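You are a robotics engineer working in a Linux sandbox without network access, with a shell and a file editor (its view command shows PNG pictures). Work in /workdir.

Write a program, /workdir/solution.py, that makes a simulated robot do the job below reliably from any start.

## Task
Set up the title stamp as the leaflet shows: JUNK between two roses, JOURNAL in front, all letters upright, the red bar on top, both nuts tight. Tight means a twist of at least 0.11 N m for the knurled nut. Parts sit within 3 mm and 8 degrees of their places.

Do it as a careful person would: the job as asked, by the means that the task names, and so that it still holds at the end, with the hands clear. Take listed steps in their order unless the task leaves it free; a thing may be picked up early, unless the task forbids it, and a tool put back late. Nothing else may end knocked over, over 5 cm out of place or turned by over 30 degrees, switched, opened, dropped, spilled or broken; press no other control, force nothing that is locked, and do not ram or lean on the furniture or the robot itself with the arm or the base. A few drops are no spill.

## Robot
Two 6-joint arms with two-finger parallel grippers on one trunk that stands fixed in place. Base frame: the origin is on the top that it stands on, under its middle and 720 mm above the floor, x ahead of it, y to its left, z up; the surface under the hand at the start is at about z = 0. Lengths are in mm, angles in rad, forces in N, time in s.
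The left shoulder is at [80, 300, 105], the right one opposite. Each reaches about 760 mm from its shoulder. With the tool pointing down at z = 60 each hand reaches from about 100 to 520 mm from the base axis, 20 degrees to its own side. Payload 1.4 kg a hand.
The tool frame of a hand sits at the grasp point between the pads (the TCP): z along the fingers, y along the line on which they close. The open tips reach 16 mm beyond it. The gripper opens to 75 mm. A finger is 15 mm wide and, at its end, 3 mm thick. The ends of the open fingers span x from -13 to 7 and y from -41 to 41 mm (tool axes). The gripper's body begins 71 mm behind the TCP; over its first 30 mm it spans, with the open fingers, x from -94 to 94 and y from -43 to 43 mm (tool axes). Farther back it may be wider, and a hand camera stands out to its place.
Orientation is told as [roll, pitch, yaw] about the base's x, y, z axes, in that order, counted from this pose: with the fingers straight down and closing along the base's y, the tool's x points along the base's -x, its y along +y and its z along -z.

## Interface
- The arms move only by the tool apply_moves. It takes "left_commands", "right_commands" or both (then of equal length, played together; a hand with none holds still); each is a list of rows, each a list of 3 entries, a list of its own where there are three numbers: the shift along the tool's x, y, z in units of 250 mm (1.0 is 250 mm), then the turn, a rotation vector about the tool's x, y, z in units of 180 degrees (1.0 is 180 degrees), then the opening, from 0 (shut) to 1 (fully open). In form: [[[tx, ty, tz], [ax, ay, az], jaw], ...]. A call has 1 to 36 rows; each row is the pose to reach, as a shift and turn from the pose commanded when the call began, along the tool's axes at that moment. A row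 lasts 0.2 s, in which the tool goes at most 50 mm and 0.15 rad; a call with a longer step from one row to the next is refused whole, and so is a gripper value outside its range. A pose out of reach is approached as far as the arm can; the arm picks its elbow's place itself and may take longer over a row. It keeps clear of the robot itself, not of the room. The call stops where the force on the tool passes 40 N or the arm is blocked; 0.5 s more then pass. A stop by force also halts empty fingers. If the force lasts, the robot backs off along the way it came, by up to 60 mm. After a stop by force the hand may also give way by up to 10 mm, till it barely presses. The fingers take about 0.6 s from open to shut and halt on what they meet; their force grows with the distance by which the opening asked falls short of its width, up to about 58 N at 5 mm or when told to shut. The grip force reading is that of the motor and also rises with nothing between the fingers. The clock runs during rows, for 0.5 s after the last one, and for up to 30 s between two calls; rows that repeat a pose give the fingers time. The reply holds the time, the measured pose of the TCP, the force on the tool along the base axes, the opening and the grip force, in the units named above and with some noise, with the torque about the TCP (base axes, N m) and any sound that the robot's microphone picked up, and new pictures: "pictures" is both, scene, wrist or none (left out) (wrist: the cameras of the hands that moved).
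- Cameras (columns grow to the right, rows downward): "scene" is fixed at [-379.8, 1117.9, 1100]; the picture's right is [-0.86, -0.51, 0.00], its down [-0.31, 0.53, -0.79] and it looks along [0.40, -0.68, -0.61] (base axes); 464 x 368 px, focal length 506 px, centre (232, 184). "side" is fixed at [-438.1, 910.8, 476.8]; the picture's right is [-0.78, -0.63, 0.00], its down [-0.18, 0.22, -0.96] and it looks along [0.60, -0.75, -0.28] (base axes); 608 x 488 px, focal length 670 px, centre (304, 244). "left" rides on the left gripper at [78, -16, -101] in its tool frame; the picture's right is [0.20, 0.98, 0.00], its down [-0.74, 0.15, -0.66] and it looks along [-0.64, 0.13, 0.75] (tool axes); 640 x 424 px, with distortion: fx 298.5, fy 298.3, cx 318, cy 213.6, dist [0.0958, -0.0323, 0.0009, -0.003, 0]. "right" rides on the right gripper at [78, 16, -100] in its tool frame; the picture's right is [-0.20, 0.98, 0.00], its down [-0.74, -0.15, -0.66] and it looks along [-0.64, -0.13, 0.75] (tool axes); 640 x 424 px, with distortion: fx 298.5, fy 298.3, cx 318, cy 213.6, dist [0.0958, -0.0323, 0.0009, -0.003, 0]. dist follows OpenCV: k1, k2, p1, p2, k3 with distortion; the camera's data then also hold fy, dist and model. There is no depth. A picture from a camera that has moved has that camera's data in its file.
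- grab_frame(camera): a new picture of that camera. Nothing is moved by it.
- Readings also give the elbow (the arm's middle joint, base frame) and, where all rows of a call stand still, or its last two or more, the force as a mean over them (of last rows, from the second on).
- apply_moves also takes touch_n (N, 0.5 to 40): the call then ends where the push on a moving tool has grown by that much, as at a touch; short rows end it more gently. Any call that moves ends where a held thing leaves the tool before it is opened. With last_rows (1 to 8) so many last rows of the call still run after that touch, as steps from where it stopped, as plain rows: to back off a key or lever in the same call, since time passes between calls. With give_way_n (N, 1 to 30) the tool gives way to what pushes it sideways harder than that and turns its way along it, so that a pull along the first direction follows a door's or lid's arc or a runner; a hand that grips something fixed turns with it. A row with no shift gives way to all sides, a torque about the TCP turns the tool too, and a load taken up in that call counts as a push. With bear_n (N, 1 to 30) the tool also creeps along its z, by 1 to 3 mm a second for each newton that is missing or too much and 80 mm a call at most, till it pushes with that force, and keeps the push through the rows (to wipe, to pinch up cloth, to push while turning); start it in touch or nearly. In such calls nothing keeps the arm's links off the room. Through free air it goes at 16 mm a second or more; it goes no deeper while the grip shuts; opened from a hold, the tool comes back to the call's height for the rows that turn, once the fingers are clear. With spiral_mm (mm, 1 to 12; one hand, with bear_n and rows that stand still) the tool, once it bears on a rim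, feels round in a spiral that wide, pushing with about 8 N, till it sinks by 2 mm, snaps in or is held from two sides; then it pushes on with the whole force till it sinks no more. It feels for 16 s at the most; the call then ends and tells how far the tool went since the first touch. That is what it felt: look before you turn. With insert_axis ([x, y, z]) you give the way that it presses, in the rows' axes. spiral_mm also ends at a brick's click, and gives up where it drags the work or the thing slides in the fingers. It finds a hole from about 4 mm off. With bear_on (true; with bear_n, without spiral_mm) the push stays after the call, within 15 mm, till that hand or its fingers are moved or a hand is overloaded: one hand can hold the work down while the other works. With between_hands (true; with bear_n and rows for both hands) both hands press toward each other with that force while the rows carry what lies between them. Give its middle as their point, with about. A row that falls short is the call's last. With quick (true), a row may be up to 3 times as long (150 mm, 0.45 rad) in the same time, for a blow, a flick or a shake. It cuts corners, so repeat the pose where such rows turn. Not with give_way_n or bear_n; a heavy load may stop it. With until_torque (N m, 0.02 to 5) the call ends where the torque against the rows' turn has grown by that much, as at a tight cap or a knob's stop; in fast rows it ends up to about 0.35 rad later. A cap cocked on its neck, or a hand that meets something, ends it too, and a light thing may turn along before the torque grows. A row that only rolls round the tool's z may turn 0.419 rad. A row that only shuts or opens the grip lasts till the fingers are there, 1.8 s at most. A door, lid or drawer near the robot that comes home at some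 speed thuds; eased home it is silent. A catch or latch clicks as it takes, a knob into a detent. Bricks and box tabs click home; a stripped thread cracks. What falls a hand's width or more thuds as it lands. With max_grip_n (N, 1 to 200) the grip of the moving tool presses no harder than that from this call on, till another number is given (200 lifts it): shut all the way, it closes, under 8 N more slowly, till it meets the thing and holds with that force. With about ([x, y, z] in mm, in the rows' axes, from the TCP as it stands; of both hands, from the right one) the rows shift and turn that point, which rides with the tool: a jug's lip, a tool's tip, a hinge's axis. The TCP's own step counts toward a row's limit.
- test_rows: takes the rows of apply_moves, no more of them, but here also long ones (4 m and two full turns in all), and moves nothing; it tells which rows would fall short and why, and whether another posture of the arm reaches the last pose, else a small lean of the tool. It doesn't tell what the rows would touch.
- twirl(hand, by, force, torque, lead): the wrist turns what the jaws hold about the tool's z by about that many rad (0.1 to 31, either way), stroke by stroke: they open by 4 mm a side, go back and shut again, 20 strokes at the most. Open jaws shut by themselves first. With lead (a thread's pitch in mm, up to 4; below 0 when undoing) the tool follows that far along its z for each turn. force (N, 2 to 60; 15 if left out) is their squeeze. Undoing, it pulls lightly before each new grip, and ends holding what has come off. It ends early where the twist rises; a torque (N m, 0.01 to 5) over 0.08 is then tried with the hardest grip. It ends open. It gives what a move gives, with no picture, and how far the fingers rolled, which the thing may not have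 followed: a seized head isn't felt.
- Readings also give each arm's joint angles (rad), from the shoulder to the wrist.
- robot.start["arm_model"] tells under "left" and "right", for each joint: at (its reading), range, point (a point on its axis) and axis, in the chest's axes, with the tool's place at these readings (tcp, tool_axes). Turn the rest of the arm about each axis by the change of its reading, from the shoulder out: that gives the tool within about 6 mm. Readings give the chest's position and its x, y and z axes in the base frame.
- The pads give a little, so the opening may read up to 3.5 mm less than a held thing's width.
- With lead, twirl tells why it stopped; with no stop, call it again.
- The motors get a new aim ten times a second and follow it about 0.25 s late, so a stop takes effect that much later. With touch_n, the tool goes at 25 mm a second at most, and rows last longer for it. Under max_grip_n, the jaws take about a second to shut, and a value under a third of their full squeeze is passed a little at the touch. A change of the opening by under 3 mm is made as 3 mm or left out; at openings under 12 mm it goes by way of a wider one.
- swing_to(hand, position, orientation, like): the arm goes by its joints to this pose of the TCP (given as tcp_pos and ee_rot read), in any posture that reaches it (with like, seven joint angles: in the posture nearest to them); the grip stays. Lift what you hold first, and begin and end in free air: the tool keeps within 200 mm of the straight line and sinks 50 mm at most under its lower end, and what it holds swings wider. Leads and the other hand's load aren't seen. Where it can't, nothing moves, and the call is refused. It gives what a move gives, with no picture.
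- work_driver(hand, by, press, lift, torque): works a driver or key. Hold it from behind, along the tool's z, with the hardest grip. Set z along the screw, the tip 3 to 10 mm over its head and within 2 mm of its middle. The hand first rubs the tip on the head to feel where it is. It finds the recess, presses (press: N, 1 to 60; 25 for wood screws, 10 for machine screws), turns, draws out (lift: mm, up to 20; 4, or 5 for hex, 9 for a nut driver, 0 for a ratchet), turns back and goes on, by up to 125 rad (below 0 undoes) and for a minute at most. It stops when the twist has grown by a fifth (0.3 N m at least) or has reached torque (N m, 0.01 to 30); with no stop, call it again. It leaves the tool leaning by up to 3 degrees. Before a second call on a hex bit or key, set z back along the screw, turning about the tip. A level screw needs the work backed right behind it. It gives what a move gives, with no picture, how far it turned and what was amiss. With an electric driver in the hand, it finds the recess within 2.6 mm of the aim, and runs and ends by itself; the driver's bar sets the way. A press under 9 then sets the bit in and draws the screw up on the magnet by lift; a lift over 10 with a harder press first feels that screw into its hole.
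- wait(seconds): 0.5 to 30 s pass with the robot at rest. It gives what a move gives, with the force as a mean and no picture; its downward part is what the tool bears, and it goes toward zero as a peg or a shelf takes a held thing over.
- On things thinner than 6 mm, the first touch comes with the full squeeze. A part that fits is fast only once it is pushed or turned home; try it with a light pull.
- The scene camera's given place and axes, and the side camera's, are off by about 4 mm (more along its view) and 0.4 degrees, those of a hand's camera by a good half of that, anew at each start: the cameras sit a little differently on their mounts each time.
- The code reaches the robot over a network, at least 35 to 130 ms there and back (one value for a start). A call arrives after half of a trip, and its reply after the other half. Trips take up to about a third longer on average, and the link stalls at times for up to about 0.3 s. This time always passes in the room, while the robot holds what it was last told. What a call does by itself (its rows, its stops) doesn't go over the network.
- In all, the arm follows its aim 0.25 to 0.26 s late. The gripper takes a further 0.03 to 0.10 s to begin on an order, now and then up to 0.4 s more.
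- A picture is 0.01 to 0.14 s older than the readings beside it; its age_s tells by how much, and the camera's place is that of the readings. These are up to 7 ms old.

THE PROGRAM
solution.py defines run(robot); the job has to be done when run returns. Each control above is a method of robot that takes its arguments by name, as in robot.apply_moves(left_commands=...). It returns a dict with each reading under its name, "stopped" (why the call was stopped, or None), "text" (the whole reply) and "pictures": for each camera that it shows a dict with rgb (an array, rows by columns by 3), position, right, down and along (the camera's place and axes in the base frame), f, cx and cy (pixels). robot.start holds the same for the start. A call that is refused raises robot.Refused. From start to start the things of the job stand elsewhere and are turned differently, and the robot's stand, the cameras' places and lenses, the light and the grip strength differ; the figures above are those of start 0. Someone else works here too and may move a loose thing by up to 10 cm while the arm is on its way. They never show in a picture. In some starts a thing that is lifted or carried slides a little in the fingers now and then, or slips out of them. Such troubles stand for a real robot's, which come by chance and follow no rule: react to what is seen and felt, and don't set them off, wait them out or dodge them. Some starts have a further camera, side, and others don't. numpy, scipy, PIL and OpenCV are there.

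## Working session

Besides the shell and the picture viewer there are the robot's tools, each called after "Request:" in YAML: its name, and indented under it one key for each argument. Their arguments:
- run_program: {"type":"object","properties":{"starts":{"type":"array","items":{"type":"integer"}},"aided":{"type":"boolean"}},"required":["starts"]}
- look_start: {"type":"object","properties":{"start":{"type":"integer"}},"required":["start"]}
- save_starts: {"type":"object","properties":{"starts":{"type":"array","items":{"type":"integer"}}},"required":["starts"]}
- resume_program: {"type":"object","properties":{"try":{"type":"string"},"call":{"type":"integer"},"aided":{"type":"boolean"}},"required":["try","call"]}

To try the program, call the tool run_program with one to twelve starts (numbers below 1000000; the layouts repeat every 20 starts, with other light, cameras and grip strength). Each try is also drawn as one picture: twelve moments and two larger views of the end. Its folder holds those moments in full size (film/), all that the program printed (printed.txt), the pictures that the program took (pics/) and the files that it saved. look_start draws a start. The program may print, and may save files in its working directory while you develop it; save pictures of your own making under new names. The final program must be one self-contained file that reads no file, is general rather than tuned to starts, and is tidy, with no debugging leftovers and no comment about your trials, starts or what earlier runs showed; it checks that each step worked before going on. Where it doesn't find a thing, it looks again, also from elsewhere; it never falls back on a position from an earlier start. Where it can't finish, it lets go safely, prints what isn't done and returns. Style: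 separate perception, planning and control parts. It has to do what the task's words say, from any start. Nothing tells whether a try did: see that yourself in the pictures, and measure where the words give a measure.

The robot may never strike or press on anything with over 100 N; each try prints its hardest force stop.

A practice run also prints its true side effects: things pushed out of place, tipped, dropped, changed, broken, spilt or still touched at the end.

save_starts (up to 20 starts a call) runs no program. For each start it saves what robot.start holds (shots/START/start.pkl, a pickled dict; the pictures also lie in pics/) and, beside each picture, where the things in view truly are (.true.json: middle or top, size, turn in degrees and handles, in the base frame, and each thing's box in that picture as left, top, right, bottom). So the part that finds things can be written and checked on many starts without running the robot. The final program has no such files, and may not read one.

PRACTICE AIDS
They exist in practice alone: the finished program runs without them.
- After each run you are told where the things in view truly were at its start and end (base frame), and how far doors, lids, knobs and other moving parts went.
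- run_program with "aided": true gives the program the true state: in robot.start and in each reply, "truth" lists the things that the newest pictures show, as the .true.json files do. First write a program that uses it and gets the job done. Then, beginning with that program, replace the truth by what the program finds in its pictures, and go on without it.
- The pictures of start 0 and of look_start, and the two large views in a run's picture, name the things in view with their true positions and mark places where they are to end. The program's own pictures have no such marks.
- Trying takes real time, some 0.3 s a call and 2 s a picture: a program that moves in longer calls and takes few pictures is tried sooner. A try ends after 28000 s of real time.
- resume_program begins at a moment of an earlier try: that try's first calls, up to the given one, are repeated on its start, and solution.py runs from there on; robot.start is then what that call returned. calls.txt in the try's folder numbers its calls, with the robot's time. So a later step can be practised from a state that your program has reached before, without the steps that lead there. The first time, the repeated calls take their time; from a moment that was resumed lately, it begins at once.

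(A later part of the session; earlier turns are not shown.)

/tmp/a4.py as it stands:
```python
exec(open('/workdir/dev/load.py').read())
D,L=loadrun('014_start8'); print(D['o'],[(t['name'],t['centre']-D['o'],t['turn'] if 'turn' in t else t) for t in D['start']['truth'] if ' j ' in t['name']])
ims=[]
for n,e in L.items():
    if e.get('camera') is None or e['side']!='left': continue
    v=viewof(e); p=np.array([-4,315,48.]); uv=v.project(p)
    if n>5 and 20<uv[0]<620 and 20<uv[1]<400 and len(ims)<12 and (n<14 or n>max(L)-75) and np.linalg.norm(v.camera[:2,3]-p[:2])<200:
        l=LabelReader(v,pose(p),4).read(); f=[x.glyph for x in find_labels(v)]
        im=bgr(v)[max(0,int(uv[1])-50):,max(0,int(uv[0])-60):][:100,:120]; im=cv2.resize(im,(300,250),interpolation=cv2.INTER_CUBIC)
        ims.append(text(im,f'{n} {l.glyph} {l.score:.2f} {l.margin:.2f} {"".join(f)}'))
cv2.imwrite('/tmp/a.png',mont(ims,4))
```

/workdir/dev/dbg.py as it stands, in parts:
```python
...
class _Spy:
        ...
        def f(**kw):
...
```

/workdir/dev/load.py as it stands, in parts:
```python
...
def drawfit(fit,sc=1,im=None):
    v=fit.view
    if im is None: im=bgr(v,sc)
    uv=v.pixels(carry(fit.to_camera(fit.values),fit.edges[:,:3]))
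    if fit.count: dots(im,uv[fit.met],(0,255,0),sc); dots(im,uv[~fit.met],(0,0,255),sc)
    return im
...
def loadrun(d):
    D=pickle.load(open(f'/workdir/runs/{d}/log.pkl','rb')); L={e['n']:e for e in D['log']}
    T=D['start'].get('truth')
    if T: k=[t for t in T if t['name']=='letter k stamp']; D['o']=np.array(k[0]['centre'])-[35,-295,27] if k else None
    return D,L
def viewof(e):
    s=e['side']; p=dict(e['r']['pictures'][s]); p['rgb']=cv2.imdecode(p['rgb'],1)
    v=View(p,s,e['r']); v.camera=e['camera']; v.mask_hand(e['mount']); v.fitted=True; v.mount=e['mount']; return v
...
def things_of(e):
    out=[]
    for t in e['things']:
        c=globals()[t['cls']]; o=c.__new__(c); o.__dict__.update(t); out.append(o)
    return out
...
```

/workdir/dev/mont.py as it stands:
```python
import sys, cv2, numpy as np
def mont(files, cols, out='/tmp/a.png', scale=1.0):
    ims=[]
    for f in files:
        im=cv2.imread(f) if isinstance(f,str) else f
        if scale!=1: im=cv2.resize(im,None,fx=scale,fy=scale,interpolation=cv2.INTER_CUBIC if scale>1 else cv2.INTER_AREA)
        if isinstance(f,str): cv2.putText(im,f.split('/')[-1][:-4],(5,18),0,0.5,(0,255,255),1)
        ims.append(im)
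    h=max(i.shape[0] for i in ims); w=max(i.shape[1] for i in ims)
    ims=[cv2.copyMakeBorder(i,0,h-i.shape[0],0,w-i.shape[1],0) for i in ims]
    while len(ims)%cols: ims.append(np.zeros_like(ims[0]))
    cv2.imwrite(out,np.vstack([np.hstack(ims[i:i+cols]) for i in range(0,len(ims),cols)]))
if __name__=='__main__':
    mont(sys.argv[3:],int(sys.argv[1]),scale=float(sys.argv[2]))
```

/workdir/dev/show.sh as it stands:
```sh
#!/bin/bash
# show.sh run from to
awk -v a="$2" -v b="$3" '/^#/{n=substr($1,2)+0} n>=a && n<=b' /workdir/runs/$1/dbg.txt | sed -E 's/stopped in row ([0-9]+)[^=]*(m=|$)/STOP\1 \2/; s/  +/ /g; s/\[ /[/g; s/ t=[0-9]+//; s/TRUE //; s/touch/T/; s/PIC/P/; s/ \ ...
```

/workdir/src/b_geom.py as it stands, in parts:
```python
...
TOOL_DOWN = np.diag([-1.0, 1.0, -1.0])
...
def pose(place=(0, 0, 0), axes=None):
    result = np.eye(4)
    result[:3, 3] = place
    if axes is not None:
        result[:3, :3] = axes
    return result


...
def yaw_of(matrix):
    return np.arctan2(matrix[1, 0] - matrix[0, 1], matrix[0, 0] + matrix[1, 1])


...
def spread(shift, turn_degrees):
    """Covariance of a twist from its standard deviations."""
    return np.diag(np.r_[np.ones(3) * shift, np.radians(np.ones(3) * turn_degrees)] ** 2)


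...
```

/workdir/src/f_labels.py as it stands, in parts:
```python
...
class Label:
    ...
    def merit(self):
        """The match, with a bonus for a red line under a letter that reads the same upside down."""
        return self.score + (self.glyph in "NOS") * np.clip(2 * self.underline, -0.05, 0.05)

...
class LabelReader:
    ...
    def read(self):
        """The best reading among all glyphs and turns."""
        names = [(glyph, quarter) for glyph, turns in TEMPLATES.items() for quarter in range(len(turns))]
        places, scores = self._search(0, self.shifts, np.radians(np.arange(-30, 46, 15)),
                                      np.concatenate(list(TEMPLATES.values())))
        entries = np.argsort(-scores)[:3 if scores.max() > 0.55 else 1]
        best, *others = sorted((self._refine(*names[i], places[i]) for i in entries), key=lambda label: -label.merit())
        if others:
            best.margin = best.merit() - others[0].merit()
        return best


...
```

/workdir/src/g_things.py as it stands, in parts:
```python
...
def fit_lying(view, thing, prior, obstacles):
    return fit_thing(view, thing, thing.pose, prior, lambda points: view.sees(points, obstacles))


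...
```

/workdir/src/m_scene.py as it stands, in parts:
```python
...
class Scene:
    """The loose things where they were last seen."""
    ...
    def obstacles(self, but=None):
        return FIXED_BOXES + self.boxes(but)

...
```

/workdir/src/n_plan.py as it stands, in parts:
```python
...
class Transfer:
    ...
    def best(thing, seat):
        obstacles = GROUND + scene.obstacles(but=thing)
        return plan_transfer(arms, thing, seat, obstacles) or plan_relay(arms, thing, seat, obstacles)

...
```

View /tmp/a.png

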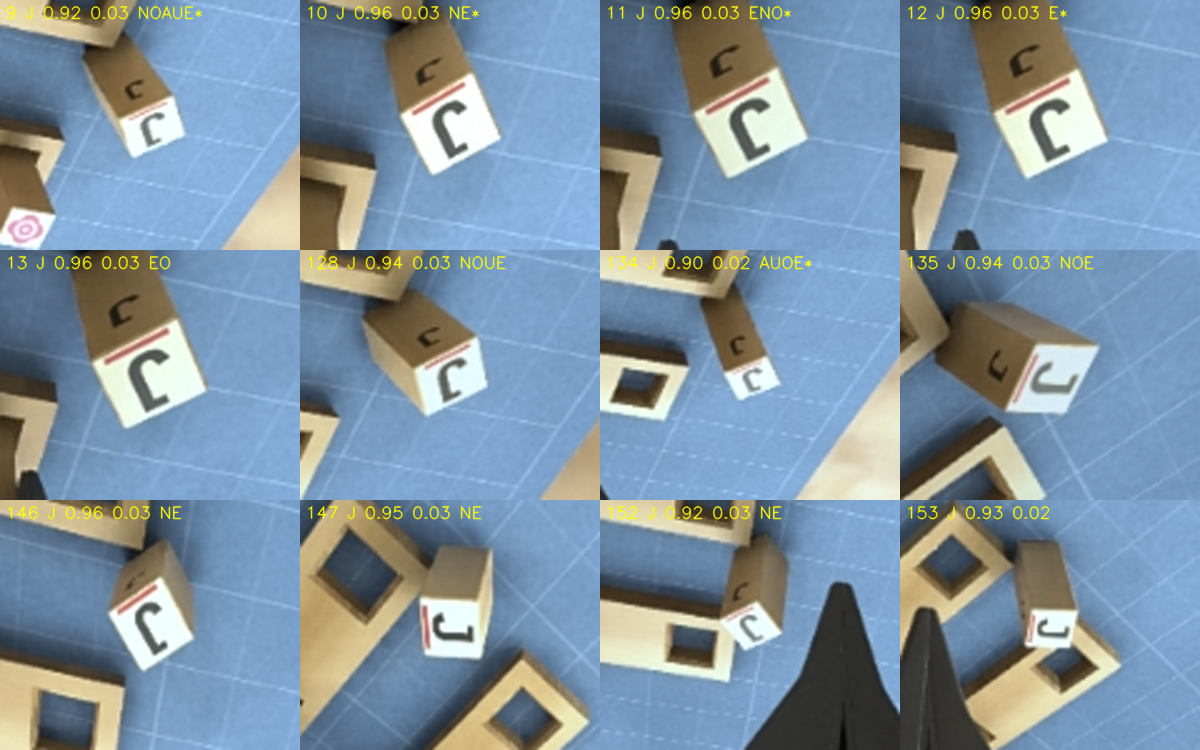

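```bash
cd /workdir; python3 - <<'E'
s=open('src/f_labels.py').read()
s=s.replace('''        if others:
            best.margin = best.merit() - others[0].merit()
        return best
''','''        rivals = [other for other in others if other.glyph != best.glyph or other.pose[:3, 0] @ best.pose[:3, 0] < 0.7]
        if rivals:
            best.margin = best.merit() - rivals[0].merit()
        return best
''')
open('src/f_labels.py','w').write(s)
E
sed -i 's/cv2.imwrite(.\/tmp\/a.png.,mont(ims,4))/mont(ims,4)/; s/ims.append(text/print(n,l.glyph,round(l.margin,2),f); ims.append(text/' /tmp/a4.py; python3 /tmp/a4.py | tail -4; dev/show.sh 014_start7 148 172 | head -30
```

```text
146 J 0.32 ['N', 'E', 'J']
147 J 0.29 ['N', 'E', 'O', 'J']
152 J 0.28 ['N', 'E', 'J']
153 J 0.25 ['J']
#148 l T P [-22.2 41.2 72.4] y=-71 [0.1 0.1] F=[0.1,-0.1,-0.5] w=13.2 m=[-21.3 38.8 23.7] d=[0.3 0.3 0.3] tilt 0 vs 0
#149 l T P [-21.4 39.9 74.] y=-71 [0.2 -0.1] F=[-0.8,1.1,-0.6] w=13.2 m=[-20.3 37.3 25.4] d=[0.4 0.7 0.6] tilt 1 vs 0
#150 l T P [-22. 41.3 73.] y=-71 [0.1 0.1] F=[1.5,-3.2,0.3] w=13.2 m=[-21.1 38.8 24.3] d=[0.1 0.2 0.7] tilt 0 vs 0
#151 l T P [-22.1 41.3 73.1] y=-71 [0.1 0.1] F=[1.3,-2.0,0.7] w=13.2 m=[-21.2 38.9 24.4] d=[0.2 0.2 0.6] tilt 0 vs 0
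#152 l T P [-21.8 40.6 74.9] y=-71 [0.2 -0.4] F=[-0.5,2.6,-0.9] w=13.2 m=[-20.7 37.8 26.3] d=[-0.2 0.1 0.7] tilt 1 vs 0
#153 l T P [-22.5 41.1 69.2] y=-71 [0.2 -0.5] F=[-1.4,2.6,-1.2] w=13.2 STOP1 m=[-21.4 38.3 20.5] d=[0.5 0.6 0.5] tilt 1 vs 0
#154 l T P [-21.3 39.2 74.1] y=-71 [0.1 -0.3] F=[-1.4,1.2,-0.3] w=13.2 m=[-20.4 36.5 25.5] d=[0.4 0.4 0.5] tilt 1 vs 0
#155 l T P [-22.4 41.2 74.5] y=-71 [-0. 0.3] F=[-0.4,2.2,-0.9] w=13.2 m=[-21.7 38.8 25.9] d=[-0.4 0.3 1.1] tilt 0 vs 0
#156 l T P [-22.4 41.1 74.6] y=-71 [-0. 0.3] F=[-2.6,2.2,-1.0] w=13.2 m=[-21.6 38.7 25.9] d=[-0.4 0.4 1.1] tilt 0 vs 0
#157 l T P [-22.2 40.5 72.5] y=-71 [-0. -0.] F=[1.2,-1.3,0.5] w=13.2 m=[-21.4 37.9 23.8] d=[0.4 0.1 0.2] tilt 1 vs 0
#158 l T P [-22.3 40.9 68.9] y=-71 [0.1 -0.4] F=[-1.8,2.3,-0.3] w=13.2 STOP1 m=[-21.3 38.1 20.3] d=[0.3 0.8 0.7] tilt 1 vs 0
#159 l bear_ spira P [-22.3 40.4 68.4] y=-71 [0.5 -0.3] F=[1.5,-2.3,6.7] w=13.2 {'the left tool went since the first T': [-0.2,-0.2,0.0]} m=[-21. 37.8 19.7] d=[0.2 0.2 0.3] ti
#160 l T P [-23.1 39.4 73.4] y=-71 [0. -0.2] F=[-1.7,3.4,-1.0] w=13.2 m=[-22.2 36.6 24.8] d=[0.2 0.3 0.2] tilt 1 vs 0
#161 l T P [-23. 39.2 73.5] y=-71 [-0. -0.1] F=[0.3,0.0,1.1] w=13.2 m=[-22.1 36.5 24.9] d=[0.1 0.4 1.1] tilt 1 vs 0
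#162 l T P [-22.9 40.5 73.7] y=-71 [-0.1 0.2] F=[-0.3,0.4,0.5] w=13.2 m=[-22.2 38. 25.1] d=[0.1 0. 0.9] tilt 0 vs 0
#163 l T P [-22.8 41.5 73.1] y=-71 [-0.1 0.3] F=[0.1,-1.0,0.4] w=13.2 m=[-22.1 39.1 24.4] d=[0. -0. 0.6] tilt 0 vs 0
#164 l T P [-22.5 41.2 73.2] y=-71 [-0.1 0.2] F=[-1.1,1.0,-1.0] w=13.2 m=[-21.8 38.8 24.6] d=[-0.3 0.3 0.4] tilt 0 vs 0
#165 l T P [-21.9 40.1 73.9] y=-71 [0. -0.1] F=[1.4,-1.1,0.1] w=13.2 m=[-20.9 37.5 25.3] d=[-0. 0.5 0.7] tilt 1 vs 0
#166 l T P [-22.2 40.8 69.] y=-71 [0.1 -0.3] F=[-1.4,2.4,-0.1] w=13.2 STOP1 m=[-21.2 38. 20.3] d=[0.3 0.9 0.7] tilt 1 vs 0
#167 l T P [-21.2 39.4 74.8] y=-71 [0.1 -0.5] F=[-0.7,2.4,-0.4] w=13.2 m=[-20.1 36.4 26.2] d=[0.2 0.4 0.8] tilt 1 vs 1
SETBACK the stamp O won't go into its place
#168 l P [-69.5 32.7 63.8] y=-71 [0.2 0.] F=[-0.6,0.1,1.2] w=13.2 m=[-68.5 30.2 15.1] d=[-0.5 0.8 1.9] tilt 1 vs 0
#169 l T P [-70.1 33.8 57.3] y=-71 [0.1 0.] F=[-0.2,0.1,0.7] w=13.2 m=[-69.1 31.3 8.7] d=[0.1 0.8 1.3] tilt 1 vs 0
#170 l T P [-70.2 33.2 53.8] y=-71 [0.1 0.] F=[0.1,0.6,1.0] w=13.2 m=[-69.3 30.7 5.1] d=[-0.7 0.4 0.9] tilt 1 vs 0
#171 l [-71. 32.2 53.6] y=-71 [0.1 0.1] F=[0.5,0.4,0.4] w=20.2 
#172 l P [-71.1 32.9 78.9] y=-71 [0.1 0.1] F=[-0.5,-0.4,-0.6] w=20.2 
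== stamp O left [-69.3 30.6 47.1] -> [-21.1 38.2 48.] lean 0 cost 1.4 holder [-0.1 0.2 0.1] wall 435
```

```bash
cd /workdir; dev/show.sh 014_start9 205 240 190 | head -44
```

```text
#205 r T P [-2.7 -0.5 100.1] y=0 [0.2 0.2] F=[2.4,1.9,0.0] w=21.8 m=[-1.1 81.5 68.6 -0.8 -82.5 68.6] d=[-0.1 0.5 0.4] tilt 0 vs 0
#206 r T P [-2.8 -0.7 99.4] y=0 [0.1 0.2] F=[1.8,2.0,-0.2] w=21.8 m=[-1.3 81.3 67.9 -1. -82.7 67.9] d=[0.1 -0.3 0.1] tilt 0 vs 0
#207 r T P [-1.8 0.6 80.8] y=-0 [0.4 -0.] F=[-0.4,-0.2,-1.0] w=21.8 m=[0.3 82.8 49.7 -0.1 -81.2 48.9] d=[0. 0.3 0.7] tilt 1 vs 0
#208 r [-1.5 0.3 80.3] y=-0 [0.4 -0.] F=[1.3,-0.3,1.0] w=33.8 
#209 r P [-0.7 1.9 106.4] y=-0 [0.5 -0.2] F=[-1.7,-1.0,-0.7] w=33.8 
== knurled nut left [104.9 155.8 17.] -> [-0.2 82. 70.5] lean 0 cost 1.8 holder [-0.3 -0. -0.] wall 467
#210 r [-55.9 -314.8 139.3] y=0 [-0.3 -0.2] F=[-0.4,-0.3,-0.1] w=33.8 
#211 l P [104.2 153. 51.5] y=-30 [-0.1 -0.1] F=[-1.4,-0.3,0.1] w=38.2 
#212 l T P [104.6 155.1 24.8] y=-30 [-0.1 -0.] F=[0.1,0.6,0.1] w=38.2 
#213 l P [104.7 155.6 23.7] y=-30 [-0.1 0.1] F=[-2.8,0.8,1.9] w=22.2 
#214 l P [107.3 154.6 46.4] y=-30 [-0.1 0.1] F=[0.3,0.8,-1.3] w=22.2 m=[107.4 154.5 28.6] d=[0.6 0.5 -0.1] tilt 0 vs 0
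#215 l P [-0.1 81.3 91.1] y=-60 [-0.3 0.4] F=[1.8,-1.6,1.0] w=22.2 m=[-0.2 81.2 73.4] d=[0.1 -0.2 0.1] tilt 0 vs 0
#216 l T P [-2.8 84.5 86.6] y=-60 [-0.4 0.7] F=[2.5,-2.2,0.2] w=22.2 m=[-2.9 84.4 68.9] d=[-0.1 -0.4 -0.4] tilt 0 vs 1
#217 l T P [-1.3 82.4 85.5] y=-60 [-0.2 -0.1] F=[1.0,-1.2,0.2] w=22.2 m=[-1.2 82.3 67.8] d=[0.3 -0.3 -0.3] tilt 0 vs 0
#218 l T P [-1.4 82.4 85.5] y=-60 [-0.2 -0.1] F=[0.4,-0.3,0.2] w=22.2 m=[-1.3 82.2 67.8] d=[0.3 -0.3 -0.3] tilt 0 vs 0
#219 l T P [-2.4 82.5 84.4] y=-60 [-0.2 0.] F=[2.4,-2.7,-0.1] w=22.2 m=[-2.3 82.3 66.7] d=[0.3 -0.3 -0.2] tilt 0 vs 0
#220 l T P [-1.2 80.8 86.8] y=-60 [0.2 -0.] F=[-1.5,1.9,-0.9] w=22.2 m=[-1. 80.7 69.] d=[0.1 0.3 0.5] tilt 0 vs 0
#221 l T P [-2.7 82.6 84.4] y=-60 [0.1 0.4] F=[1.9,-1.9,-0.5] w=22.2 m=[-2.6 82.5 66.6] d=[-0.4 0.5 -0.1] tilt 0 vs 0
#222 l T P [-2.5 82.2 84.7] y=-60 [0.1 0.2] F=[1.7,-2.8,0.0] w=22.2 m=[-2.4 82.2 67.] d=[0.4 -0.1 0.5] tilt 0 vs 0
#223 l T P [-2.6 82.5 82.2] y=-60 [0.1 0.] F=[-0.1,2.3,-1.0] w=21.7 STOP2 m=[-2.5 82.3 64.4] d=[0.5 -0.3 0.1] tilt 1 vs 0
#224 l T P [-1.5 81.4 85.8] y=-60 [0.2 -0.2] F=[-0.8,1.7,-0.5] w=21.7 m=[-1.3 81.2 68.1] d=[0.3 -0.2 0.4] tilt 1 vs 0
#225 l T P [-1.5 81.6 86.8] y=-60 [0.1 0.] F=[-2.6,2.2,-0.1] w=21.7 m=[-1.4 81.5 69.] d=[0.4 0.5 0.5] tilt 1 vs 0
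#226 l T P [-1.7 81.8 85.5] y=-60 [-0.1 0.3] F=[-1.1,-0.5,0.1] w=21.7 m=[-1.7 81.7 67.7] d=[0.7 0.3 -0.2] tilt 1 vs 0
#227 l T P [-2.2 83.5 82.2] y=-60 [-0.2 0.3] F=[-1.8,2.4,-1.1] w=21.7 STOP2 m=[-2.2 83.4 64.5] d=[0.1 -0.4 -0.] tilt 1 vs 0
#228 l bear_ spira P [-2.2 83.6 81.9] y=-60 [0.2 0.4] F=[2.1,-1.1,6.3] w=21.7 {'the left tool went since the first T': [-0.1,0.2,0.0]} m=[-2.1 83.6 64.2] d=[0.2 0.4 0.3] tilt 1 vs 0
#229 l T P [-2.4 81.3 83.7] y=-60 [-0.1 -0.] F=[0.1,0.7,-1.9] w=21.7 m=[-2.3 81.1 66.] d=[0.3 -0.2 0.5] tilt 0 vs 0
#230 l T P [-2.3 81. 85.5] y=-59 [-0.3 -0.1] F=[-1.2,1.0,-0.8] w=21.7 m=[-2.2 80.8 67.8] d=[0.2 0.1 0.7] tilt 0 vs 0
#231 l T P [-2.9 81.8 86.] y=-60 [-0.3 0.2] F=[0.7,-1.2,0.5] w=21.7 m=[-2.9 81.7 68.3] d=[-0.1 0.3 0.2] tilt 0 vs 0
#232 l T P [-2.8 81.9 86.] y=-60 [-0.3 0.2] F=[-0.2,0.4,-0.3] w=21.7 m=[-2.8 81.7 68.3] d=[-0.2 0.3 0.2] tilt 0 vs 0
#233 l T P [-2.6 83.5 83.9] y=-60 [-0.2 0.4] F=[1.6,-0.8,-0.3] w=21.7 m=[-2.6 83.4 66.2] d=[0.6 -0.4 0.3] tilt 1 vs 0
#234 l T P [-0.8 82. 85.2] y=-60 [0. 0.] F=[-1.4,1.7,-1.2] w=21.7 m=[-0.8 81.9 67.5] d=[-0.2 0.1 0.] tilt 1 vs 0
#235 l T P [-1.5 82.6 84.6] y=-60 [-0.1 0.2] F=[0.1,-1.0,0.2] w=21.7 m=[-1.5 82.5 66.8] d=[0.4 -0.5 0.7] tilt 1 vs 0
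#236 l T P [-1.6 82.5 84.6] y=-60 [-0. 0.2] F=[-0.2,-0.9,-0.7] w=21.7 m=[-1.5 82.4 66.8] d=[0.5 -0.4 0.7] tilt 1 vs 0
#237 l T P [-2. 82.1 82.1] y=-60 [0. 0.] F=[-1.1,3.0,-0.7] w=21.7 STOP2 m=[-1.9 82. 64.4] d=[-0. 0. 0.1] tilt 1 vs 0
#238 l T P [-0.6 80.3 85.9] y=-60 [0.1 -0.3] F=[0.8,-1.0,0.0] w=21.7 m=[-0.5 80.1 68.1] d=[0.5 -0.1 0.4] tilt 0 vs 0
#239 l T P [-2.8 82.3 84.3] y=-60 [-0.1 0.3] F=[0.9,-2.0,0.4] w=21.7 m=[-2.7 82.2 66.5] d=[-0.3 -0.2 -0.] tilt 1 vs 0
#240 l T P [-2.6 82.1 85.2] y=-60 [-0.1 0.3] F=[1.0,-0.7,-0.4] w=21.7 m=[-2.6 82. 67.5] d=[0.6 -0. 0.] tilt 1 vs 0
```

```bash
cd /workdir; cat > /tmp/a5.py <<'E'
exec(open('/workdir/dev/load.py').read())
D,L=loadrun('014_start9')
for n in list(range(196,222,2))+[228,240,250]:
    e=L[n]; T=[t['centre']-D['o'] for t in e['r'].get('truth') or [] if 'stamp' in t['name']]; T=np.array([t for t in T if abs(t[1])<70])
    b=[t['centre']-D['o'] for t in e['r'].get('truth') or [] if 'bar' in t['name']]
    print(n,e['holder'][:2,3],round(np.degrees(yaw_of(e['holder'])),2),len(T),(T[:,0]-21*np.sign(T[:,0])).mean().round(2) if len(T) else '',b)
print(L[228]['r']['text'][-400:])
ims=[]
for n in (215,217):
    e=L[n]; v=viewof(e); sc=Scene(); sc.things=things_of(e); sc.holder.pose=L[n-1]['holder']
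    fit=fit_lying(v,sc.holder,spread((0.4,0.4,0.001),(0.001,0.001,0.2)),sc.obstacles())
    ims.append(drawfit(fit,2)[:700,200:1200])
mont(ims,2,scale=0.8)
E
python3 /tmp/a5.py | cut -c1-400
```

```text
196 [-0.14 -0.08] 0.02 13 0.0 [array([ 123., -105.,   28.])]
198 [-0.14 -0.08] 0.02 13 0.0 [array([-1.,  3., 89.])]
200 [-0.26  0.03] -0.01 13 0.0 [array([-1., -2., 87.])]
202 [-0.25  0.02] -0.03 13 0.0 [array([ 1., -1., 86.])]
204 [-0.27  0.01] -0.02 13 0.0 [array([ 0.,  0., 84.])]
206 [-0.27 -0.04] -0.02 13 0.0 [array([-1., -1., 85.])]
208 [-0.27 -0.01] -0.03 13 0.0 [array([ 0.,  1., 65.])]
210 [-0.27 -0.01] -0.03 13 0.0 [array([ 0.,  1., 65.])]
212 [-0.27 -0.01] -0.03 13 0.0 [array([ 0.,  1., 65.])]
214 [-0.27 -0.01] -0.03 13 0.0 [array([ 0.,  1., 65.])]
216 [-1.07  0.02] 0.31 13 0.0 [array([ 0.,  1., 65.])]
218 [-1.35  0.02] 0.39 13 0.0 [array([ 0.,  1., 65.])]
220 [-1.68 -0.  ] 0.16 13 0.0 [array([ 0.,  1., 65.])]
228 [-1.37  0.01] 0.42 13 -0.08 [array([ 0.,  1., 65.])]
240 [-1.51  0.01] 0.32 13 -0.08 [array([ 0.,  1., 65.])]
250 [-1.43  0.01] 0.33 13 -0.08 [array([ 0.,  1., 65.])]
ight_torque: [-0.02, 0.02, -0.04]
right_width: 33.8
right_grasp_force: 0.1
right_joint angles: [-0.192, -0.281, 0.0, 1.998, 1.384, 1.56, -0.173]
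right_elbow: [8.0, -289.8, 359.1]
left joints allow a turn about the tool's z of: [1.92, -2.269]
the left tool went since the first touch: [-0.1, 0.2, 0.0]
chest position: [-0.0, -0.1, 105.1]
chest axes: [[1.0, 0.0, 0.0], [0.0, 1.0, 0.0], [0.0, 0.0, 1.0]]
```

View /tmp/a.png

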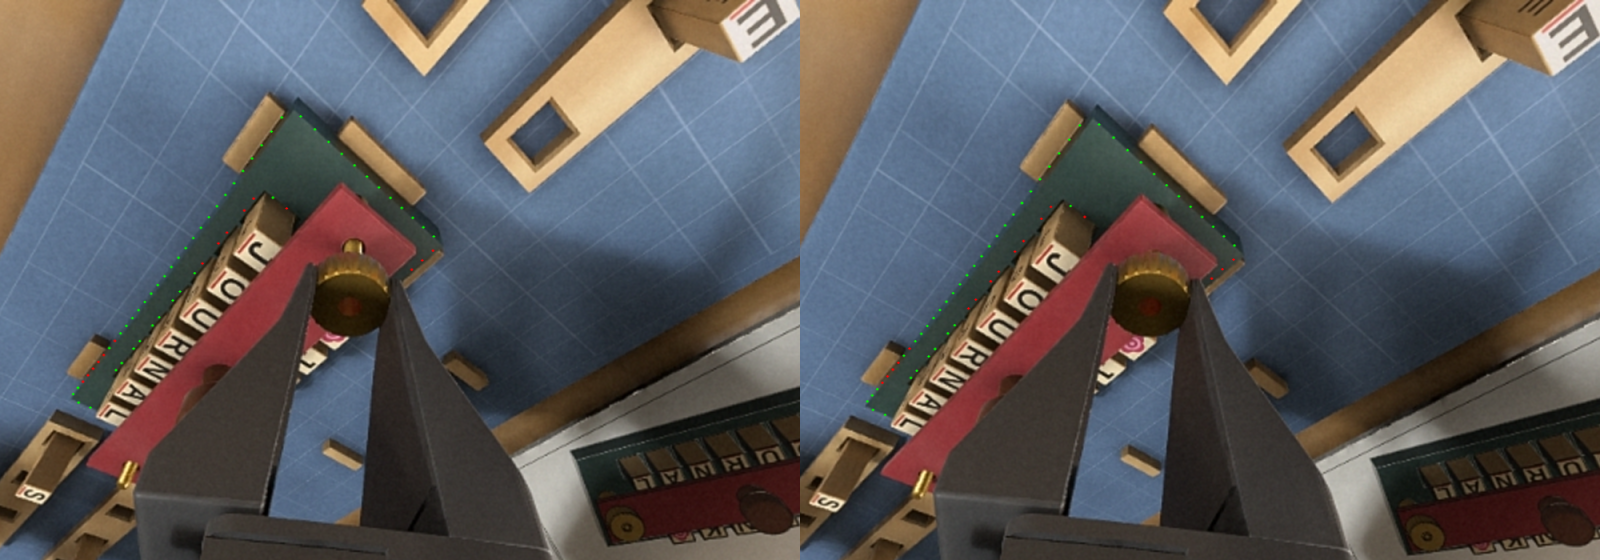

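```bash
cd /workdir; cat > /tmp/a6.py <<'E'
exec(open('/workdir/dev/load.py').read())
import os
for d in sorted(glob.glob('runs/01[234]_start*')):
    if not os.path.exists(d+'/log.pkl'): continue
    D,L=loadrun(d[5:])
    for n,e in L.items():
        if 'spiral_mm' in e['kw']: print(d[5:],n,e['load'],round(e['r']['time']-L[n-1]['r']['time'],1),[v for k,v in e['r'].items() if 'first touch' in k],e['r']['stopped'],(e['tool'][:3,3]-L[n-1]['tool'][:3,3]))
E
python3 /tmp/a6.py | cut -c1-200 | head -30; dev/show.sh 014_start10 316 352 150 | head -40
```

```text
013_start1 284 knurled nut 17.5 [[0.4, 0.1, 0.0]] None [ 0.31 -0.05 -1.57]
013_start1 292 knurled nut 17.3 [[0.1, 0.0, 0.0]] None [ 0.1  -0.04  0.01]
013_start1 306 knurled nut 12.7 [] None [ 0.59  0.9  -2.87]
013_start2 46 rose stamp 17.2 [[0.0, -0.4, 0.1]] None [-0.93 -0.5  -0.34]
013_start2 65 rose stamp 17.7 [[-0.7, -0.4, 0.0]] None [-1.18  0.15 -0.73]
013_start2 219 stamp N 17.2 [[0.9, 0.2, 0.0]] None [ 1.19  0.74 -0.62]
013_start2 461 pressure bar 18.2 [[-1.2, 0.3, -3.2]] None [-2.93 -0.33 -9.32]
013_start2 523 knurled nut 17.3 [[-0.1, 0.4, -0.1]] None [ 0.22  0.59 -0.58]
013_start2 533 knurled nut 8.6 [[-1.8, -1.0, -8.2]] stopped in row 10 (right hand): it sank and bears again, or is held from two sides; the commanded pose is now the measured one [-1.66 -0.92 -8.43]
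014_start10 153 stamp O 17.2 [[0.0, 0.4, -0.1]] None [ 0.16  0.12 -0.71]
014_start10 162 stamp O 17.2 [[0.1, -1.2, -1.2]] None [ 0.36 -1.56 -2.03]
014_start10 307 pressure bar 7.7 [[-2.0, 2.3, -8.1]] stopped in row 10 (right hand): it sank and bears again, or is held from two sides; the commanded pose is now the measured one [-1.83  2.33 -8.44]
014_start10 507 knurled nut 17.2 [[-0.1, -0.1, -1.8]] None [-0.15 -0.09 -1.85]
014_start11 163 stamp O 17.3 [[0.1, 0.5, 0.1]] None [ 0.19  0.49 -0.01]
014_start11 178 stamp O 17.3 [[-0.4, 0.0, -0.1]] None [-0.35 -0.25 -0.98]
014_start16 245 knurled nut 17.2 [[2.1, -1.5, -5.6]] None [ 2.26 -1.41 -6.13]
014_start17 119 stamp O 17.4 [[-0.6, 0.3, 0.0]] None [-0.53  0.33 -0.23]
014_start17 126 stamp O 17.2 [[-0.5, 0.4, 0.0]] None [-0.49  0.44 -0.42]
014_start7 144 stamp O 17.5 [[-0.4, 0.0, -0.2]] None [ 0.74 -1.14 -2.55]
014_start7 159 stamp O 17.3 [[-0.2, -0.2, 0.0]] None [ 0.01 -0.5  -0.56]
014_start7 388 knurled nut 17.3 [[2.2, 0.5, -5.5]] None [ 2.11  0.71 -5.54]
014_start9 228 knurled nut 17.3 [[-0.1, 0.2, 0.0]] None [-0.09  0.12 -0.3 ]
014_start9 247 knurled nut 17.3 [[0.6, 0.8, 0.0]] None [0.53 0.75 0.01]
014_start9 285 knurled nut 17.4 [[0.3, 0.3, 0.0]] None [ 0.39  0.19 -0.41]
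014_start9 304 knurled nut 17.3 [[-0.3, 0.2, 0.0]] None [-0.31  0.18 -0.27]
014_start9 332 knurled nut 17.3 [[0.1, 0.2, 0.1]] None [0.13 0.18 0.03]
014_start9 337 knurled nut 17.6 [[-0.1, -0.3, 0.2]] None [-0.11 -0.23  0.22]
#316 l T P [104.7 155. 25.9] y=-30 [-0. -0.1] F=[-0.8,0.1,-0.8] w=38.1 
#317 l P [104.9 154.5 25.4] y=-30 [-0.1 0.] F=[2.5,-1.0,3.6] w=21.3 
#318 l P [105.6 154.1 47.4] y=-30 [-0.1 -0.] F=[-0.4,-0.9,-1.7] w=21.3 m=[103.7 155.2 28.] d=[0.3 -0.2 0.5] tilt 0 vs 0
#319 l P [2.9 77.7 95.7] y=-60 [-0.3 0.2] F=[1.7,-1.4,0.3] w=21.3 m=[1.7 79.7 76.3] d=[0.3 0.3 0.2] tilt 0 vs 0
#320 l P [-1.1 82.3 94.6] y=-60 [-0.1 0.4] F=[3.5,-2.2,0.1] w=21.3 m=[-2.3 84.3 75.2] d=[0.3 -0.3 0.3] tilt 0 vs 0
#321 l T P [-0.2 81.2 88.9] y=-60 [-0. -0.] F=[0.1,0.6,-0.5] w=21.3 m=[-1.3 83.1 69.5] d=[0.3 -0.1 0.] tilt 0 vs 0
#322 l T P [0.4 80.4 87.9] y=-60 [0. -0.1] F=[-0.5,1.2,-0.7] w=21.3 m=[-0.7 82.3 68.4] d=[-0.3 -0.3 0.1] tilt 0 vs 0
#323 l T P [-0.1 80.6 86.] y=-60 [-0. -0.] F=[0.9,-0.3,0.2] w=21.3 m=[-1.2 82.5 66.6] d=[0.2 0.5 -0.1] tilt 0 vs 0
#324 l T P [0.4 80.2 78.9] y=-60 [0.2 -0.1] F=[-0.2,1.5,-0.1] w=21.3 m=[-0.7 82.1 59.5] d=[-0.3 -0.1 -0.] tilt 0 vs 0
#325 l [0.3 80.4 78.4] y=-60 [0.1 0.1] F=[-1.5,1.2,-0.2] w=34.3 
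#326 l P [-0.8 80.5 103.] y=-60 [0.2 -0.] F=[0.2,-0.6,-1.2] w=34.3 
#327 l P [0.6 82.2 100.1] y=42 [0.2 0.] F=[1.7,-0.4,1.6] w=34.3 
#328 l T P [-0.1 82.6 79.6] y=44 [0. 0.] F=[-0.7,0.0,0.7] w=34.3 
#329 l [-0. 82.3 78.8] y=44 [-0.1 -0.] F=[2.6,-1.8,2.2] w=23.1 
#330 l bear_ [-0.6 80.3 75.9] y=-133 [0.2 -0.4] F=[0.4,-4.0,4.2] w=22.0 
#331 l [-0.6 80.6 75.9] y=-133 [0.2 -0.4] F=[0.3,-0.5,-0.6] w=33.9 
#332 l P [-1.5 81.7 75.1] y=42 [0.1 0.1] F=[1.8,-0.5,1.2] w=33.9 
#333 l T P [0.4 82.4 78.7] y=44 [-0.4 0.1] F=[-1.0,1.3,-1.3] w=33.9 
#334 l T P [0.3 82.4 78.1] y=44 [-0.1 0.1] F=[-2.0,1.4,-0.4] w=33.9 
#335 l T P [-1.4 82. 77.2] y=44 [0.1 0.1] F=[0.3,-0.7,-0.7] w=33.9 
#336 l [-1.1 81.4 77.] y=44 [-0.1 -0.1] F=[1.1,-0.1,-0.1] w=22.0 
#337 l bear_ [0.7 82.4 76.1] y=-133 [0.2 0.3] F=[1.6,-2.8,2.6] w=22.0 
#338 l [-0.6 81.6 75.] y=-134 [-0.1 -0.1] F=[-1.1,2.4,0.0] w=33.9 
#339 l P [-2.9 83. 75.5] y=42 [0.5 0.] F=[2.3,-2.6,1.4] w=33.9 
#340 l T P [-1.6 81.8 76.8] y=43 [0.1 -0.] F=[0.4,-0.8,-0.4] w=33.9 
#341 l [-1.4 81.1 76.8] y=44 [-0.2 -0.1] F=[2.4,-1.6,1.1] w=22.0 
#342 l until [-0.7 80.6 76.4] y=-133 [-0.4 -0.] F=[0.6,-0.1,0.5] w=22.0 
#343 l [-0.3 79.9 76.9] y=-133 [0. -0.3] F=[-1.3,2.4,-1.0] w=33.9 
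#344 l P [-1.9 81.6 76.] y=42 [0. -0.1] F=[1.6,-2.1,0.3] w=33.9 
#345 l [-1.4 81.1 76.6] y=42 [-0.1 -0.2] F=[-2.8,1.8,0.3] w=22.0 
#346 l until [0.1 80.8 75.8] y=-134 [-0.1 0.3] F=[0.7,-0.7,1.6] w=22.0 
#347 l [-0.3 80.3 75.4] y=-135 [-0.2 0.3] F=[-0.5,1.1,0.2] w=33.9 
#348 l P [-0.1 81. 76.7] y=42 [-0.1 -0.3] F=[2.5,-2.4,-0.4] w=33.9 
#349 l [-1.1 81.1 76.6] y=43 [-0. -0.2] F=[1.5,-2.5,1.2] w=22.0 
#350 l until [0.1 80.7 76.1] y=-134 [-0.2 0.1] F=[1.6,-1.0,-0.2] w=22.0 
#351 l [-0.5 79.4 75.9] y=-134 [-0.1 -0.1] F=[1.2,-1.8,0.0] w=33.9 
#352 l P [-1. 79.9 76.4] y=42 [-0.1 -0.2] F=[1.8,-1.1,0.7] w=33.9 
```

```bash
cd /workdir; cat > /tmp/a7.py <<'E'
exec(open('/workdir/dev/load.py').read())
d,a,b=sys.argv[1],int(sys.argv[2]),int(sys.argv[3])
D,L=loadrun(d)
for n in range(a,b+1):
    e=L[n]
    if 'until_torque' in e['kw'] or ('bear_n' in e['kw']):
        m=next(k for k in range(n,n+9) if L[k].get('camera') is not None); f=L[m]; s=e['side']; r=e['r']
        T=[(t['centre']-D['o'],t['yaw']) for t in f['r'].get('truth') or [] if 'nut' in t['name'] and np.linalg.norm((t['centre']-D['o']-e['tool'][:3,3])[:2])<20]
        B=[(t['centre']-D['o'])[2] for t in f['r'].get('truth') or [] if 'bar' in t['name']]
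        est=[t.pose[2,3] for t in things_of(L[m+1]) if isinstance(t,Nut) and np.linalg.norm((t.pose[:3,3]-e['tool'][:3,3])[:2])<20]
        print(n,e['kw'].get('until_torque','bear'),'tool z %.1f'%e['tool'][2,3],'yaw %.0f'%np.degrees(yaw_of(e['tool'][:3,:3]@TOOL_DOWN)),'Tz',r[s+'_torque'][2],'w',r[s+'_width'],'STOP' if r['stopped'] else '',T,B,np.round(est,1))
E
python3 /tmp/a7.py 014_start10 328 460 | cut -c1-150 | head -32;  python3 /tmp/a7.py 014_start9 340 495 | cut -c1-150 | head -32
```

```text
330 bear tool z 75.9 yaw -133 Tz 0.07 w 22.0  [(array([-1., 82., 64.]), 70.0)] [np.float64(74.0)] [69.7]
337 bear tool z 76.1 yaw -133 Tz 0.07 w 22.0  [(array([-1., 82., 64.]), -111.0)] [np.float64(74.0)] [69.2]
342 0.12 tool z 76.4 yaw -133 Tz 0.04 w 22.0  [(array([-1., 82., 63.]), 70.0)] [np.float64(74.0)] [68.6]
346 0.12 tool z 75.8 yaw -134 Tz 0.06 w 22.0  [(array([ 0., 82., 63.]), -112.0)] [np.float64(74.0)] [68.4]
350 0.12 tool z 76.1 yaw -134 Tz 0.06 w 22.0  [(array([ 0., 82., 62.]), 68.0)] [np.float64(74.0)] [67.9]
355 0.12 tool z 75.0 yaw -133 Tz 0.07 w 22.0  [(array([ 0., 82., 62.]), -110.0)] [np.float64(74.0)] [67.4]
359 0.12 tool z 75.9 yaw -135 Tz 0.05 w 21.7  [(array([ 0., 82., 61.]), 67.0)] [np.float64(74.0)] [67.1]
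363 0.12 tool z 76.0 yaw -134 Tz 0.05 w 22.0  [(array([ 0., 82., 61.]), -111.0)] [np.float64(74.0)] [66.6]
368 0.12 tool z 74.3 yaw -103 Tz 0.02 w 22.0 STOP [(array([ 0., 82., 61.]), 102.0)] [np.float64(74.0)] [66.4]
372 0.12 tool z 75.2 yaw 24 Tz -0.02 w 23.1 STOP [(array([ 0., 82., 61.]), 102.0)] [np.float64(74.0)] [66.3]
376 0.12 tool z 75.6 yaw 24 Tz -0.05 w 23.1 STOP [(array([ 0., 82., 61.]), 102.0)] [np.float64(74.0)] [66.2]
380 0.12 tool z 75.7 yaw 24 Tz -0.02 w 22.8 STOP [(array([ 0., 82., 61.]), 102.0)] [np.float64(74.0)] [66.5]
384 0.12 tool z 75.8 yaw 21 Tz -0.05 w 23.1 STOP [(array([ 0., 82., 61.]), 102.0)] [np.float64(74.0)] [66.5]
389 0.12 tool z 74.4 yaw 25 Tz -0.02 w 22.8 STOP [(array([ 0., 82., 61.]), 102.0)] [np.float64(74.0)] [66.3]
393 0.12 tool z 73.8 yaw 24 Tz -0.04 w 23.1 STOP [(array([ 0., 82., 61.]), 102.0)] [np.float64(74.0)] [66.2]
397 0.12 tool z 73.3 yaw 24 Tz -0.06 w 22.8 STOP [(array([ 0., 82., 61.]), 102.0)] [np.float64(74.0)] [66.2]
401 0.12 tool z 74.3 yaw 22 Tz -0.07 w 23.1 STOP [(array([ 0., 82., 61.]), 103.0)] [np.float64(74.0)] [66.2]
405 0.12 tool z 74.8 yaw 25 Tz -0.04 w 23.1 STOP [(array([ 0., 82., 61.]), 103.0)] [np.float64(74.0)] [66.5]
409 0.12 tool z 74.0 yaw 24 Tz -0.02 w 22.8 STOP [(array([ 0., 82., 61.]), 103.0)] [np.float64(74.0)] [66.6]
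414 0.12 tool z 74.3 yaw 26 Tz -0.03 w 22.8 STOP [(array([ 0., 82., 61.]), 103.0)] [np.float64(74.0)] [66.9]
418 0.12 tool z 74.5 yaw 24 Tz -0.02 w 23.1 STOP [(array([ 0., 82., 61.]), 103.0)] [np.float64(74.0)] [66.6]
422 0.12 tool z 75.5 yaw 25 Tz -0.04 w 22.8 STOP [(array([ 0., 82., 61.]), 103.0)] [np.float64(74.0)] [66.5]
428 0.12 tool z 73.9 yaw 25 Tz -0.04 w 22.8 STOP [(array([ 0., 83., 61.]), 103.0)] [np.float64(74.0)] [66.9]
433 0.12 tool z 75.5 yaw 25 Tz -0.01 w 22.8 STOP [(array([ 0., 83., 61.]), 103.0)] [np.float64(74.0)] [66.3]
444 bear tool z 71.1 yaw -134 Tz 0.0 w 22.8  [(array([ 1., 83., 60.]), 16.0)] [np.float64(74.0)] [66.7]
452 bear tool z 72.0 yaw -112 Tz 0.01 w 9.8 STOP [(array([-1., 83., 60.]), 27.0)] [np.float64(66.0)] [65.7]
460 0.12 tool z 73.5 yaw -134 Tz 0.03 w 22.0  [(array([-1., 82., 60.]), -66.0)] [np.float64(65.0)] [65.9]
366 bear tool z 79.1 yaw -137 Tz 0.04 w 21.8  [(array([-1., 82., 64.]), 64.0)] [np.float64(65.0)] [70.4]
370 bear tool z 76.9 yaw -138 Tz 0.06 w 21.8  [(array([-1., 82., 64.]), -115.0)] [np.float64(65.0)] [70.2]
375 0.12 tool z 77.7 yaw -137 Tz 0.05 w 22.0  [(array([ 0., 82., 63.]), 67.0)] [np.float64(65.0)] [70.1]
379 0.12 tool z 77.7 yaw -137 Tz 0.05 w 21.8  [(array([ 0., 83., 63.]), -114.0)] [np.float64(65.0)] [70.2]
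383 0.12 tool z 78.7 yaw -137 Tz 0.03 w 21.8  [(array([ 0., 83., 62.]), 65.0)] [np.float64(65.0)] [70.1]
387 0.12 tool z 77.8 yaw -137 Tz 0.02 w 21.8  [(array([ 0., 83., 62.]), -113.0)] [np.float64(65.0)] [69.4]
392 0.12 tool z 77.8 yaw -136 Tz 0.01 w 21.7  [(array([ 0., 83., 61.]), 67.0)] [np.float64(65.0)] [68.9]
396 0.12 tool z 76.7 yaw -137 Tz 0.07 w 21.8  [(array([ 0., 83., 61.]), -114.0)] [np.float64(65.0)] [68.2]
401 0.12 tool z 76.9 yaw -137 Tz 0.06 w 21.8  [(array([ 0., 83., 60.]), 67.0)] [np.float64(65.0)] [67.4]
405 0.12 tool z 75.2 yaw -137 Tz 0.01 w 21.8  [(array([ 0., 83., 60.]), -116.0)] [np.float64(65.0)] [67.3]
409 0.12 tool z 75.9 yaw -137 Tz 0.05 w 21.7  [(array([ 0., 83., 59.]), 66.0)] [np.float64(65.0)] [67.2]
413 0.12 tool z 76.7 yaw -137 Tz 0.04 w 21.6  [(array([ 0., 83., 59.]), -114.0)] [np.float64(65.0)] [66.5]
418 0.12 tool z 76.2 yaw 12 Tz -0.06 w 20.6 STOP [(array([ 0., 83., 59.]), -134.0)] [np.float64(65.0)] [66.7]
424 0.12 tool z 74.0 yaw 11 Tz -0.05 w 22.9 STOP [(array([ 0., 83., 59.]), -134.0)] [np.float64(65.0)] [66.5]
430 0.12 tool z 75.6 yaw 13 Tz -0.08 w 23.0 STOP [(array([ 0., 83., 59.]), -134.0)] [np.float64(65.0)] [66.2]
435 0.12 tool z 74.9 yaw 12 Tz -0.04 w 22.8 STOP [(array([ 0., 83., 59.]), -134.0)] [np.float64(65.0)] [66.1]
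439 0.12 tool z 74.7 yaw 14 Tz -0.03 w 22.9 STOP [(array([ 0., 83., 59.]), -134.0)] [np.float64(65.0)] [66.4]
443 0.12 tool z 75.2 yaw 5 Tz -0.01 w 23.2 STOP [(array([ 0., 83., 59.]), -134.0)] [np.float64(65.0)] [67.4]
447 0.12 tool z 75.1 yaw 12 Tz -0.04 w 22.8 STOP [(array([ 0., 83., 59.]), -134.0)] [np.float64(65.0)] [66.7]
451 0.12 tool z 75.5 yaw 12 Tz -0.02 w 22.8 STOP [(array([ 0., 83., 59.]), -134.0)] [np.float64(65.0)] [66.3]
455 0.12 tool z 75.8 yaw 1 Tz -0.13 w 23.3 STOP [(array([ 0., 83., 59.]), -134.0)] [np.float64(65.0)] [66.1]
460 0.12 tool z 74.3 yaw 13 Tz -0.07 w 22.8 STOP [(array([ 0., 83., 59.]), -134.0)] [np.float64(65.0)] [66.2]
464 0.12 tool z 73.7 yaw 12 Tz -0.02 w 23.0 STOP [(array([ 0., 83., 59.]), -134.0)] [np.float64(65.0)] [66.4]
469 0.12 tool z 75.2 yaw 12 Tz -0.06 w 23.0 STOP [(array([ 0., 83., 59.]), -134.0)] [np.float64(65.0)] [66.1]
480 bear tool z 69.3 yaw -136 Tz 0.19 w 22.6  [(array([ 0., 83., 59.]), -146.0)] [np.float64(65.0)] [66.1]
488 bear tool z 75.7 yaw -44 Tz -0.02 w 10.4 STOP [(array([-1., 83., 59.]), -146.0)] [np.float64(65.0)] [65.4]
```

```bash
cd /workdir; dev/show.sh 014_start10 290 312 215 | sed -E 's/F=\[[^]]*\] //' | head -26; python3 dev/sum.py 014_start9 014_start10 014_start13 014_start14 014_start15 | grep -v SETBACK | cut -c1-140
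```

```text
#290 r P [109.4 -0.6 48.4] y=-0 [0. -0.2] w=21.7 
#291 r P [110.1 -0.3 71.5] y=-0 [0.1 -0.3] w=21.7 m=[111.5 81.8 36.5 110.7 -82.2 37.2] d=[-0.1 0.1 0.1] tilt 0 vs 0
#292 r P [12.3 -4.2 99.] y=-1 [-0.1 -1.4] w=21.7 m=[15.3 77.7 63.6 12.6 -86.3 65.1] d=[0.4 0.2 0.7] tilt 4 vs 1
#293 r P [1.5 -1.4 105.3] y=1 [0.2 0.4] w=21.7 m=[1.5 80.7 70.4 2.7 -83.3 70.9] d=[-0.3 0.2 0.4] tilt 3 vs 1
#294 r P [-0.2 -0.2 106.4] y=1 [0.3 0.1] w=21.7 m=[-0.4 82. 71.6 1.4 -82. 71.8] d=[0.4 -0. 0.3] tilt 3 vs 0
#295 r P [-0.3 -0.4 106.4] y=1 [0.4 -0.2] w=21.7 m=[0. 81.8 71.8 1.2 -82.2 71.7] d=[0.3 0.2 0.3] tilt 3 vs 0
#296 r P [-0.3 -0.4 106.4] y=1 [0.4 -0.2] w=21.7 m=[-0. 81.8 71.8 1.1 -82.2 71.7] d=[0.4 0.2 0.3] tilt 3 vs 0
#297 r P [-1. 0.2 107.1] y=0 [0.5 -0.4] w=21.7 m=[-0.2 82.5 72.6 0.3 -81.5 72.2] d=[-0. -0.5 0.6] tilt 4 vs 0
#298 r T P [-1.1 0. 101.5] y=0 [0.5 -0.4] w=21.7 m=[-0.3 82.3 67. 0.2 -81.7 66.6] d=[0.1 -0.3 0.2] tilt 4 vs 0
#299 r T P [-1.5 -0.4 98.9] y=0 [0.7 -0.5] w=21.7 STOP1 m=[-0.7 82. 64.6 -0.2 -82. 63.8] d=[0.5 0.1 0.8] tilt 4 vs 0
#300 r T P [-0.2 0.5 103.7] y=0 [0.3 -0.3] w=21.7 m=[0.5 82.6 68.8 1. -81.4 69.1] d=[0.3 0.3 1.] tilt 4 vs 0
#301 r T P [-1.7 -1. 101.6] y=0 [-0. -0.1] w=21.7 m=[-1.1 80.9 66.3 -0.6 -83.1 67.4] d=[-0.2 -0.1 1.1] tilt 4 vs 0
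#302 r T P [-1.7 -1. 101.2] y=0 [0.3 -0.3] w=21.7 m=[-0.9 81.2 66.4 -0.4 -82.8 66.7] d=[-0.3 -0.2 0.4] tilt 4 vs 0
#303 r T P [-0.6 0.2 103.3] y=0 [0.6 -0.6] w=21.7 m=[0.3 82.5 68.8 0.8 -81.5 68.3] d=[0.5 -0.4 0.4] tilt 4 vs 0
#304 r T P [-1.6 -0.8 101.4] y=0 [0.4 -0.4] w=21.7 m=[-0.8 81.4 66.6 -0.3 -82.6 66.7] d=[-0.4 -0.4 0.3] tilt 4 vs 0
#305 r T P [-1.4 -0.6 101.9] y=0 [0.4 -0.5] w=21.7 m=[-0.6 81.6 67.2 -0. -82.4 67.1] d=[0.4 0.4 0.8] tilt 4 vs 0
#306 r T P [-2.3 -0.4 98.7] y=1 [0.5 -0.5] w=21.7 STOP1 m=[-1.8 81.9 64.2 -0.6 -82.1 63.8] d=[0.2 0.1 1.] tilt 4 vs 0
#307 r bear_ spira P [-4.1 1.9 90.2] y=1 [-3.1 -0.2] w=21.7 STOP10 m=[-4.4 81.9 50.7 -2. -81.8 60.5] d=[0.2 -0.1 1.4] tilt 7 vs 3
#308 r T P [-4.7 1.4 90.] y=0 [-0.2 -0.4] w=22.0 STOP2 m=[-3.9 83.3 54.5 -3.4 -80.7 56.2] d=[0.7 -0.4 1.7] tilt 7 vs 1
#309 r T P [-5. 1.3 90.2] y=0 [0.1 -0.2] w=22.0 STOP2 m=[-4.3 83.3 55.2 -3.9 -80.7 56.] d=[0.1 -0.4 1.4] tilt 7 vs 0
#310 r [-4.6 1. 90.3] y=0 [-0.1 -0.3] w=33.9 
#311 r P [-4.1 1.8 116.4] y=0 [-0.1 -0.3] w=33.9 
== knurled nut left [104.9 155.8 17.] -> [-0.8 82.1 70.5] lean 0 cost 1.7 holder [-0.4 0.1 0.3] wall 686
#312 r [-43.1 -319.1 143.] y=3 [-0.6 -0.1] w=33.9 
== 014_start9 END wall 1607 cpu 50
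  #63 SLID stamp N by(tool) [-0.4  0.7  2.4] tilt 0 z105 w13.2
  #267 SLID knurled nut by(tool) [ 0.9 -0.2  9.3] tilt 5 z91 w21.4
  #324 SLID knurled nut by(tool) [-0.5 -0.  -2.4] tilt 0 z26 w21.4
== 014_start10 END wall 1290 cpu 47
  #71 SLID stamp N by(tool) [0.3 0.2 2.5] tilt 0 z102 w12.9
  #454 MOVED bar [-2.  2. 74.] -> [ 1.  0. 66.] tilt 2 (hand 67 off)
  #495 SLID knurled nut by(tool) [-0.1  0.   4.3] tilt 0 z94 w21.3
== 014_start13 END wall 431 cpu 27
== 014_start14 END wall 275 cpu 20
  #58 SLID stamp N by(tool) [19.3 23.3 59.3] tilt 0 z122 w0.0
== 014_start15 END wall 821 cpu 54
  #244 SLID knurled nut by(tool) [-14.3  34.1  60.7] tilt 161 z90 w0.0
```

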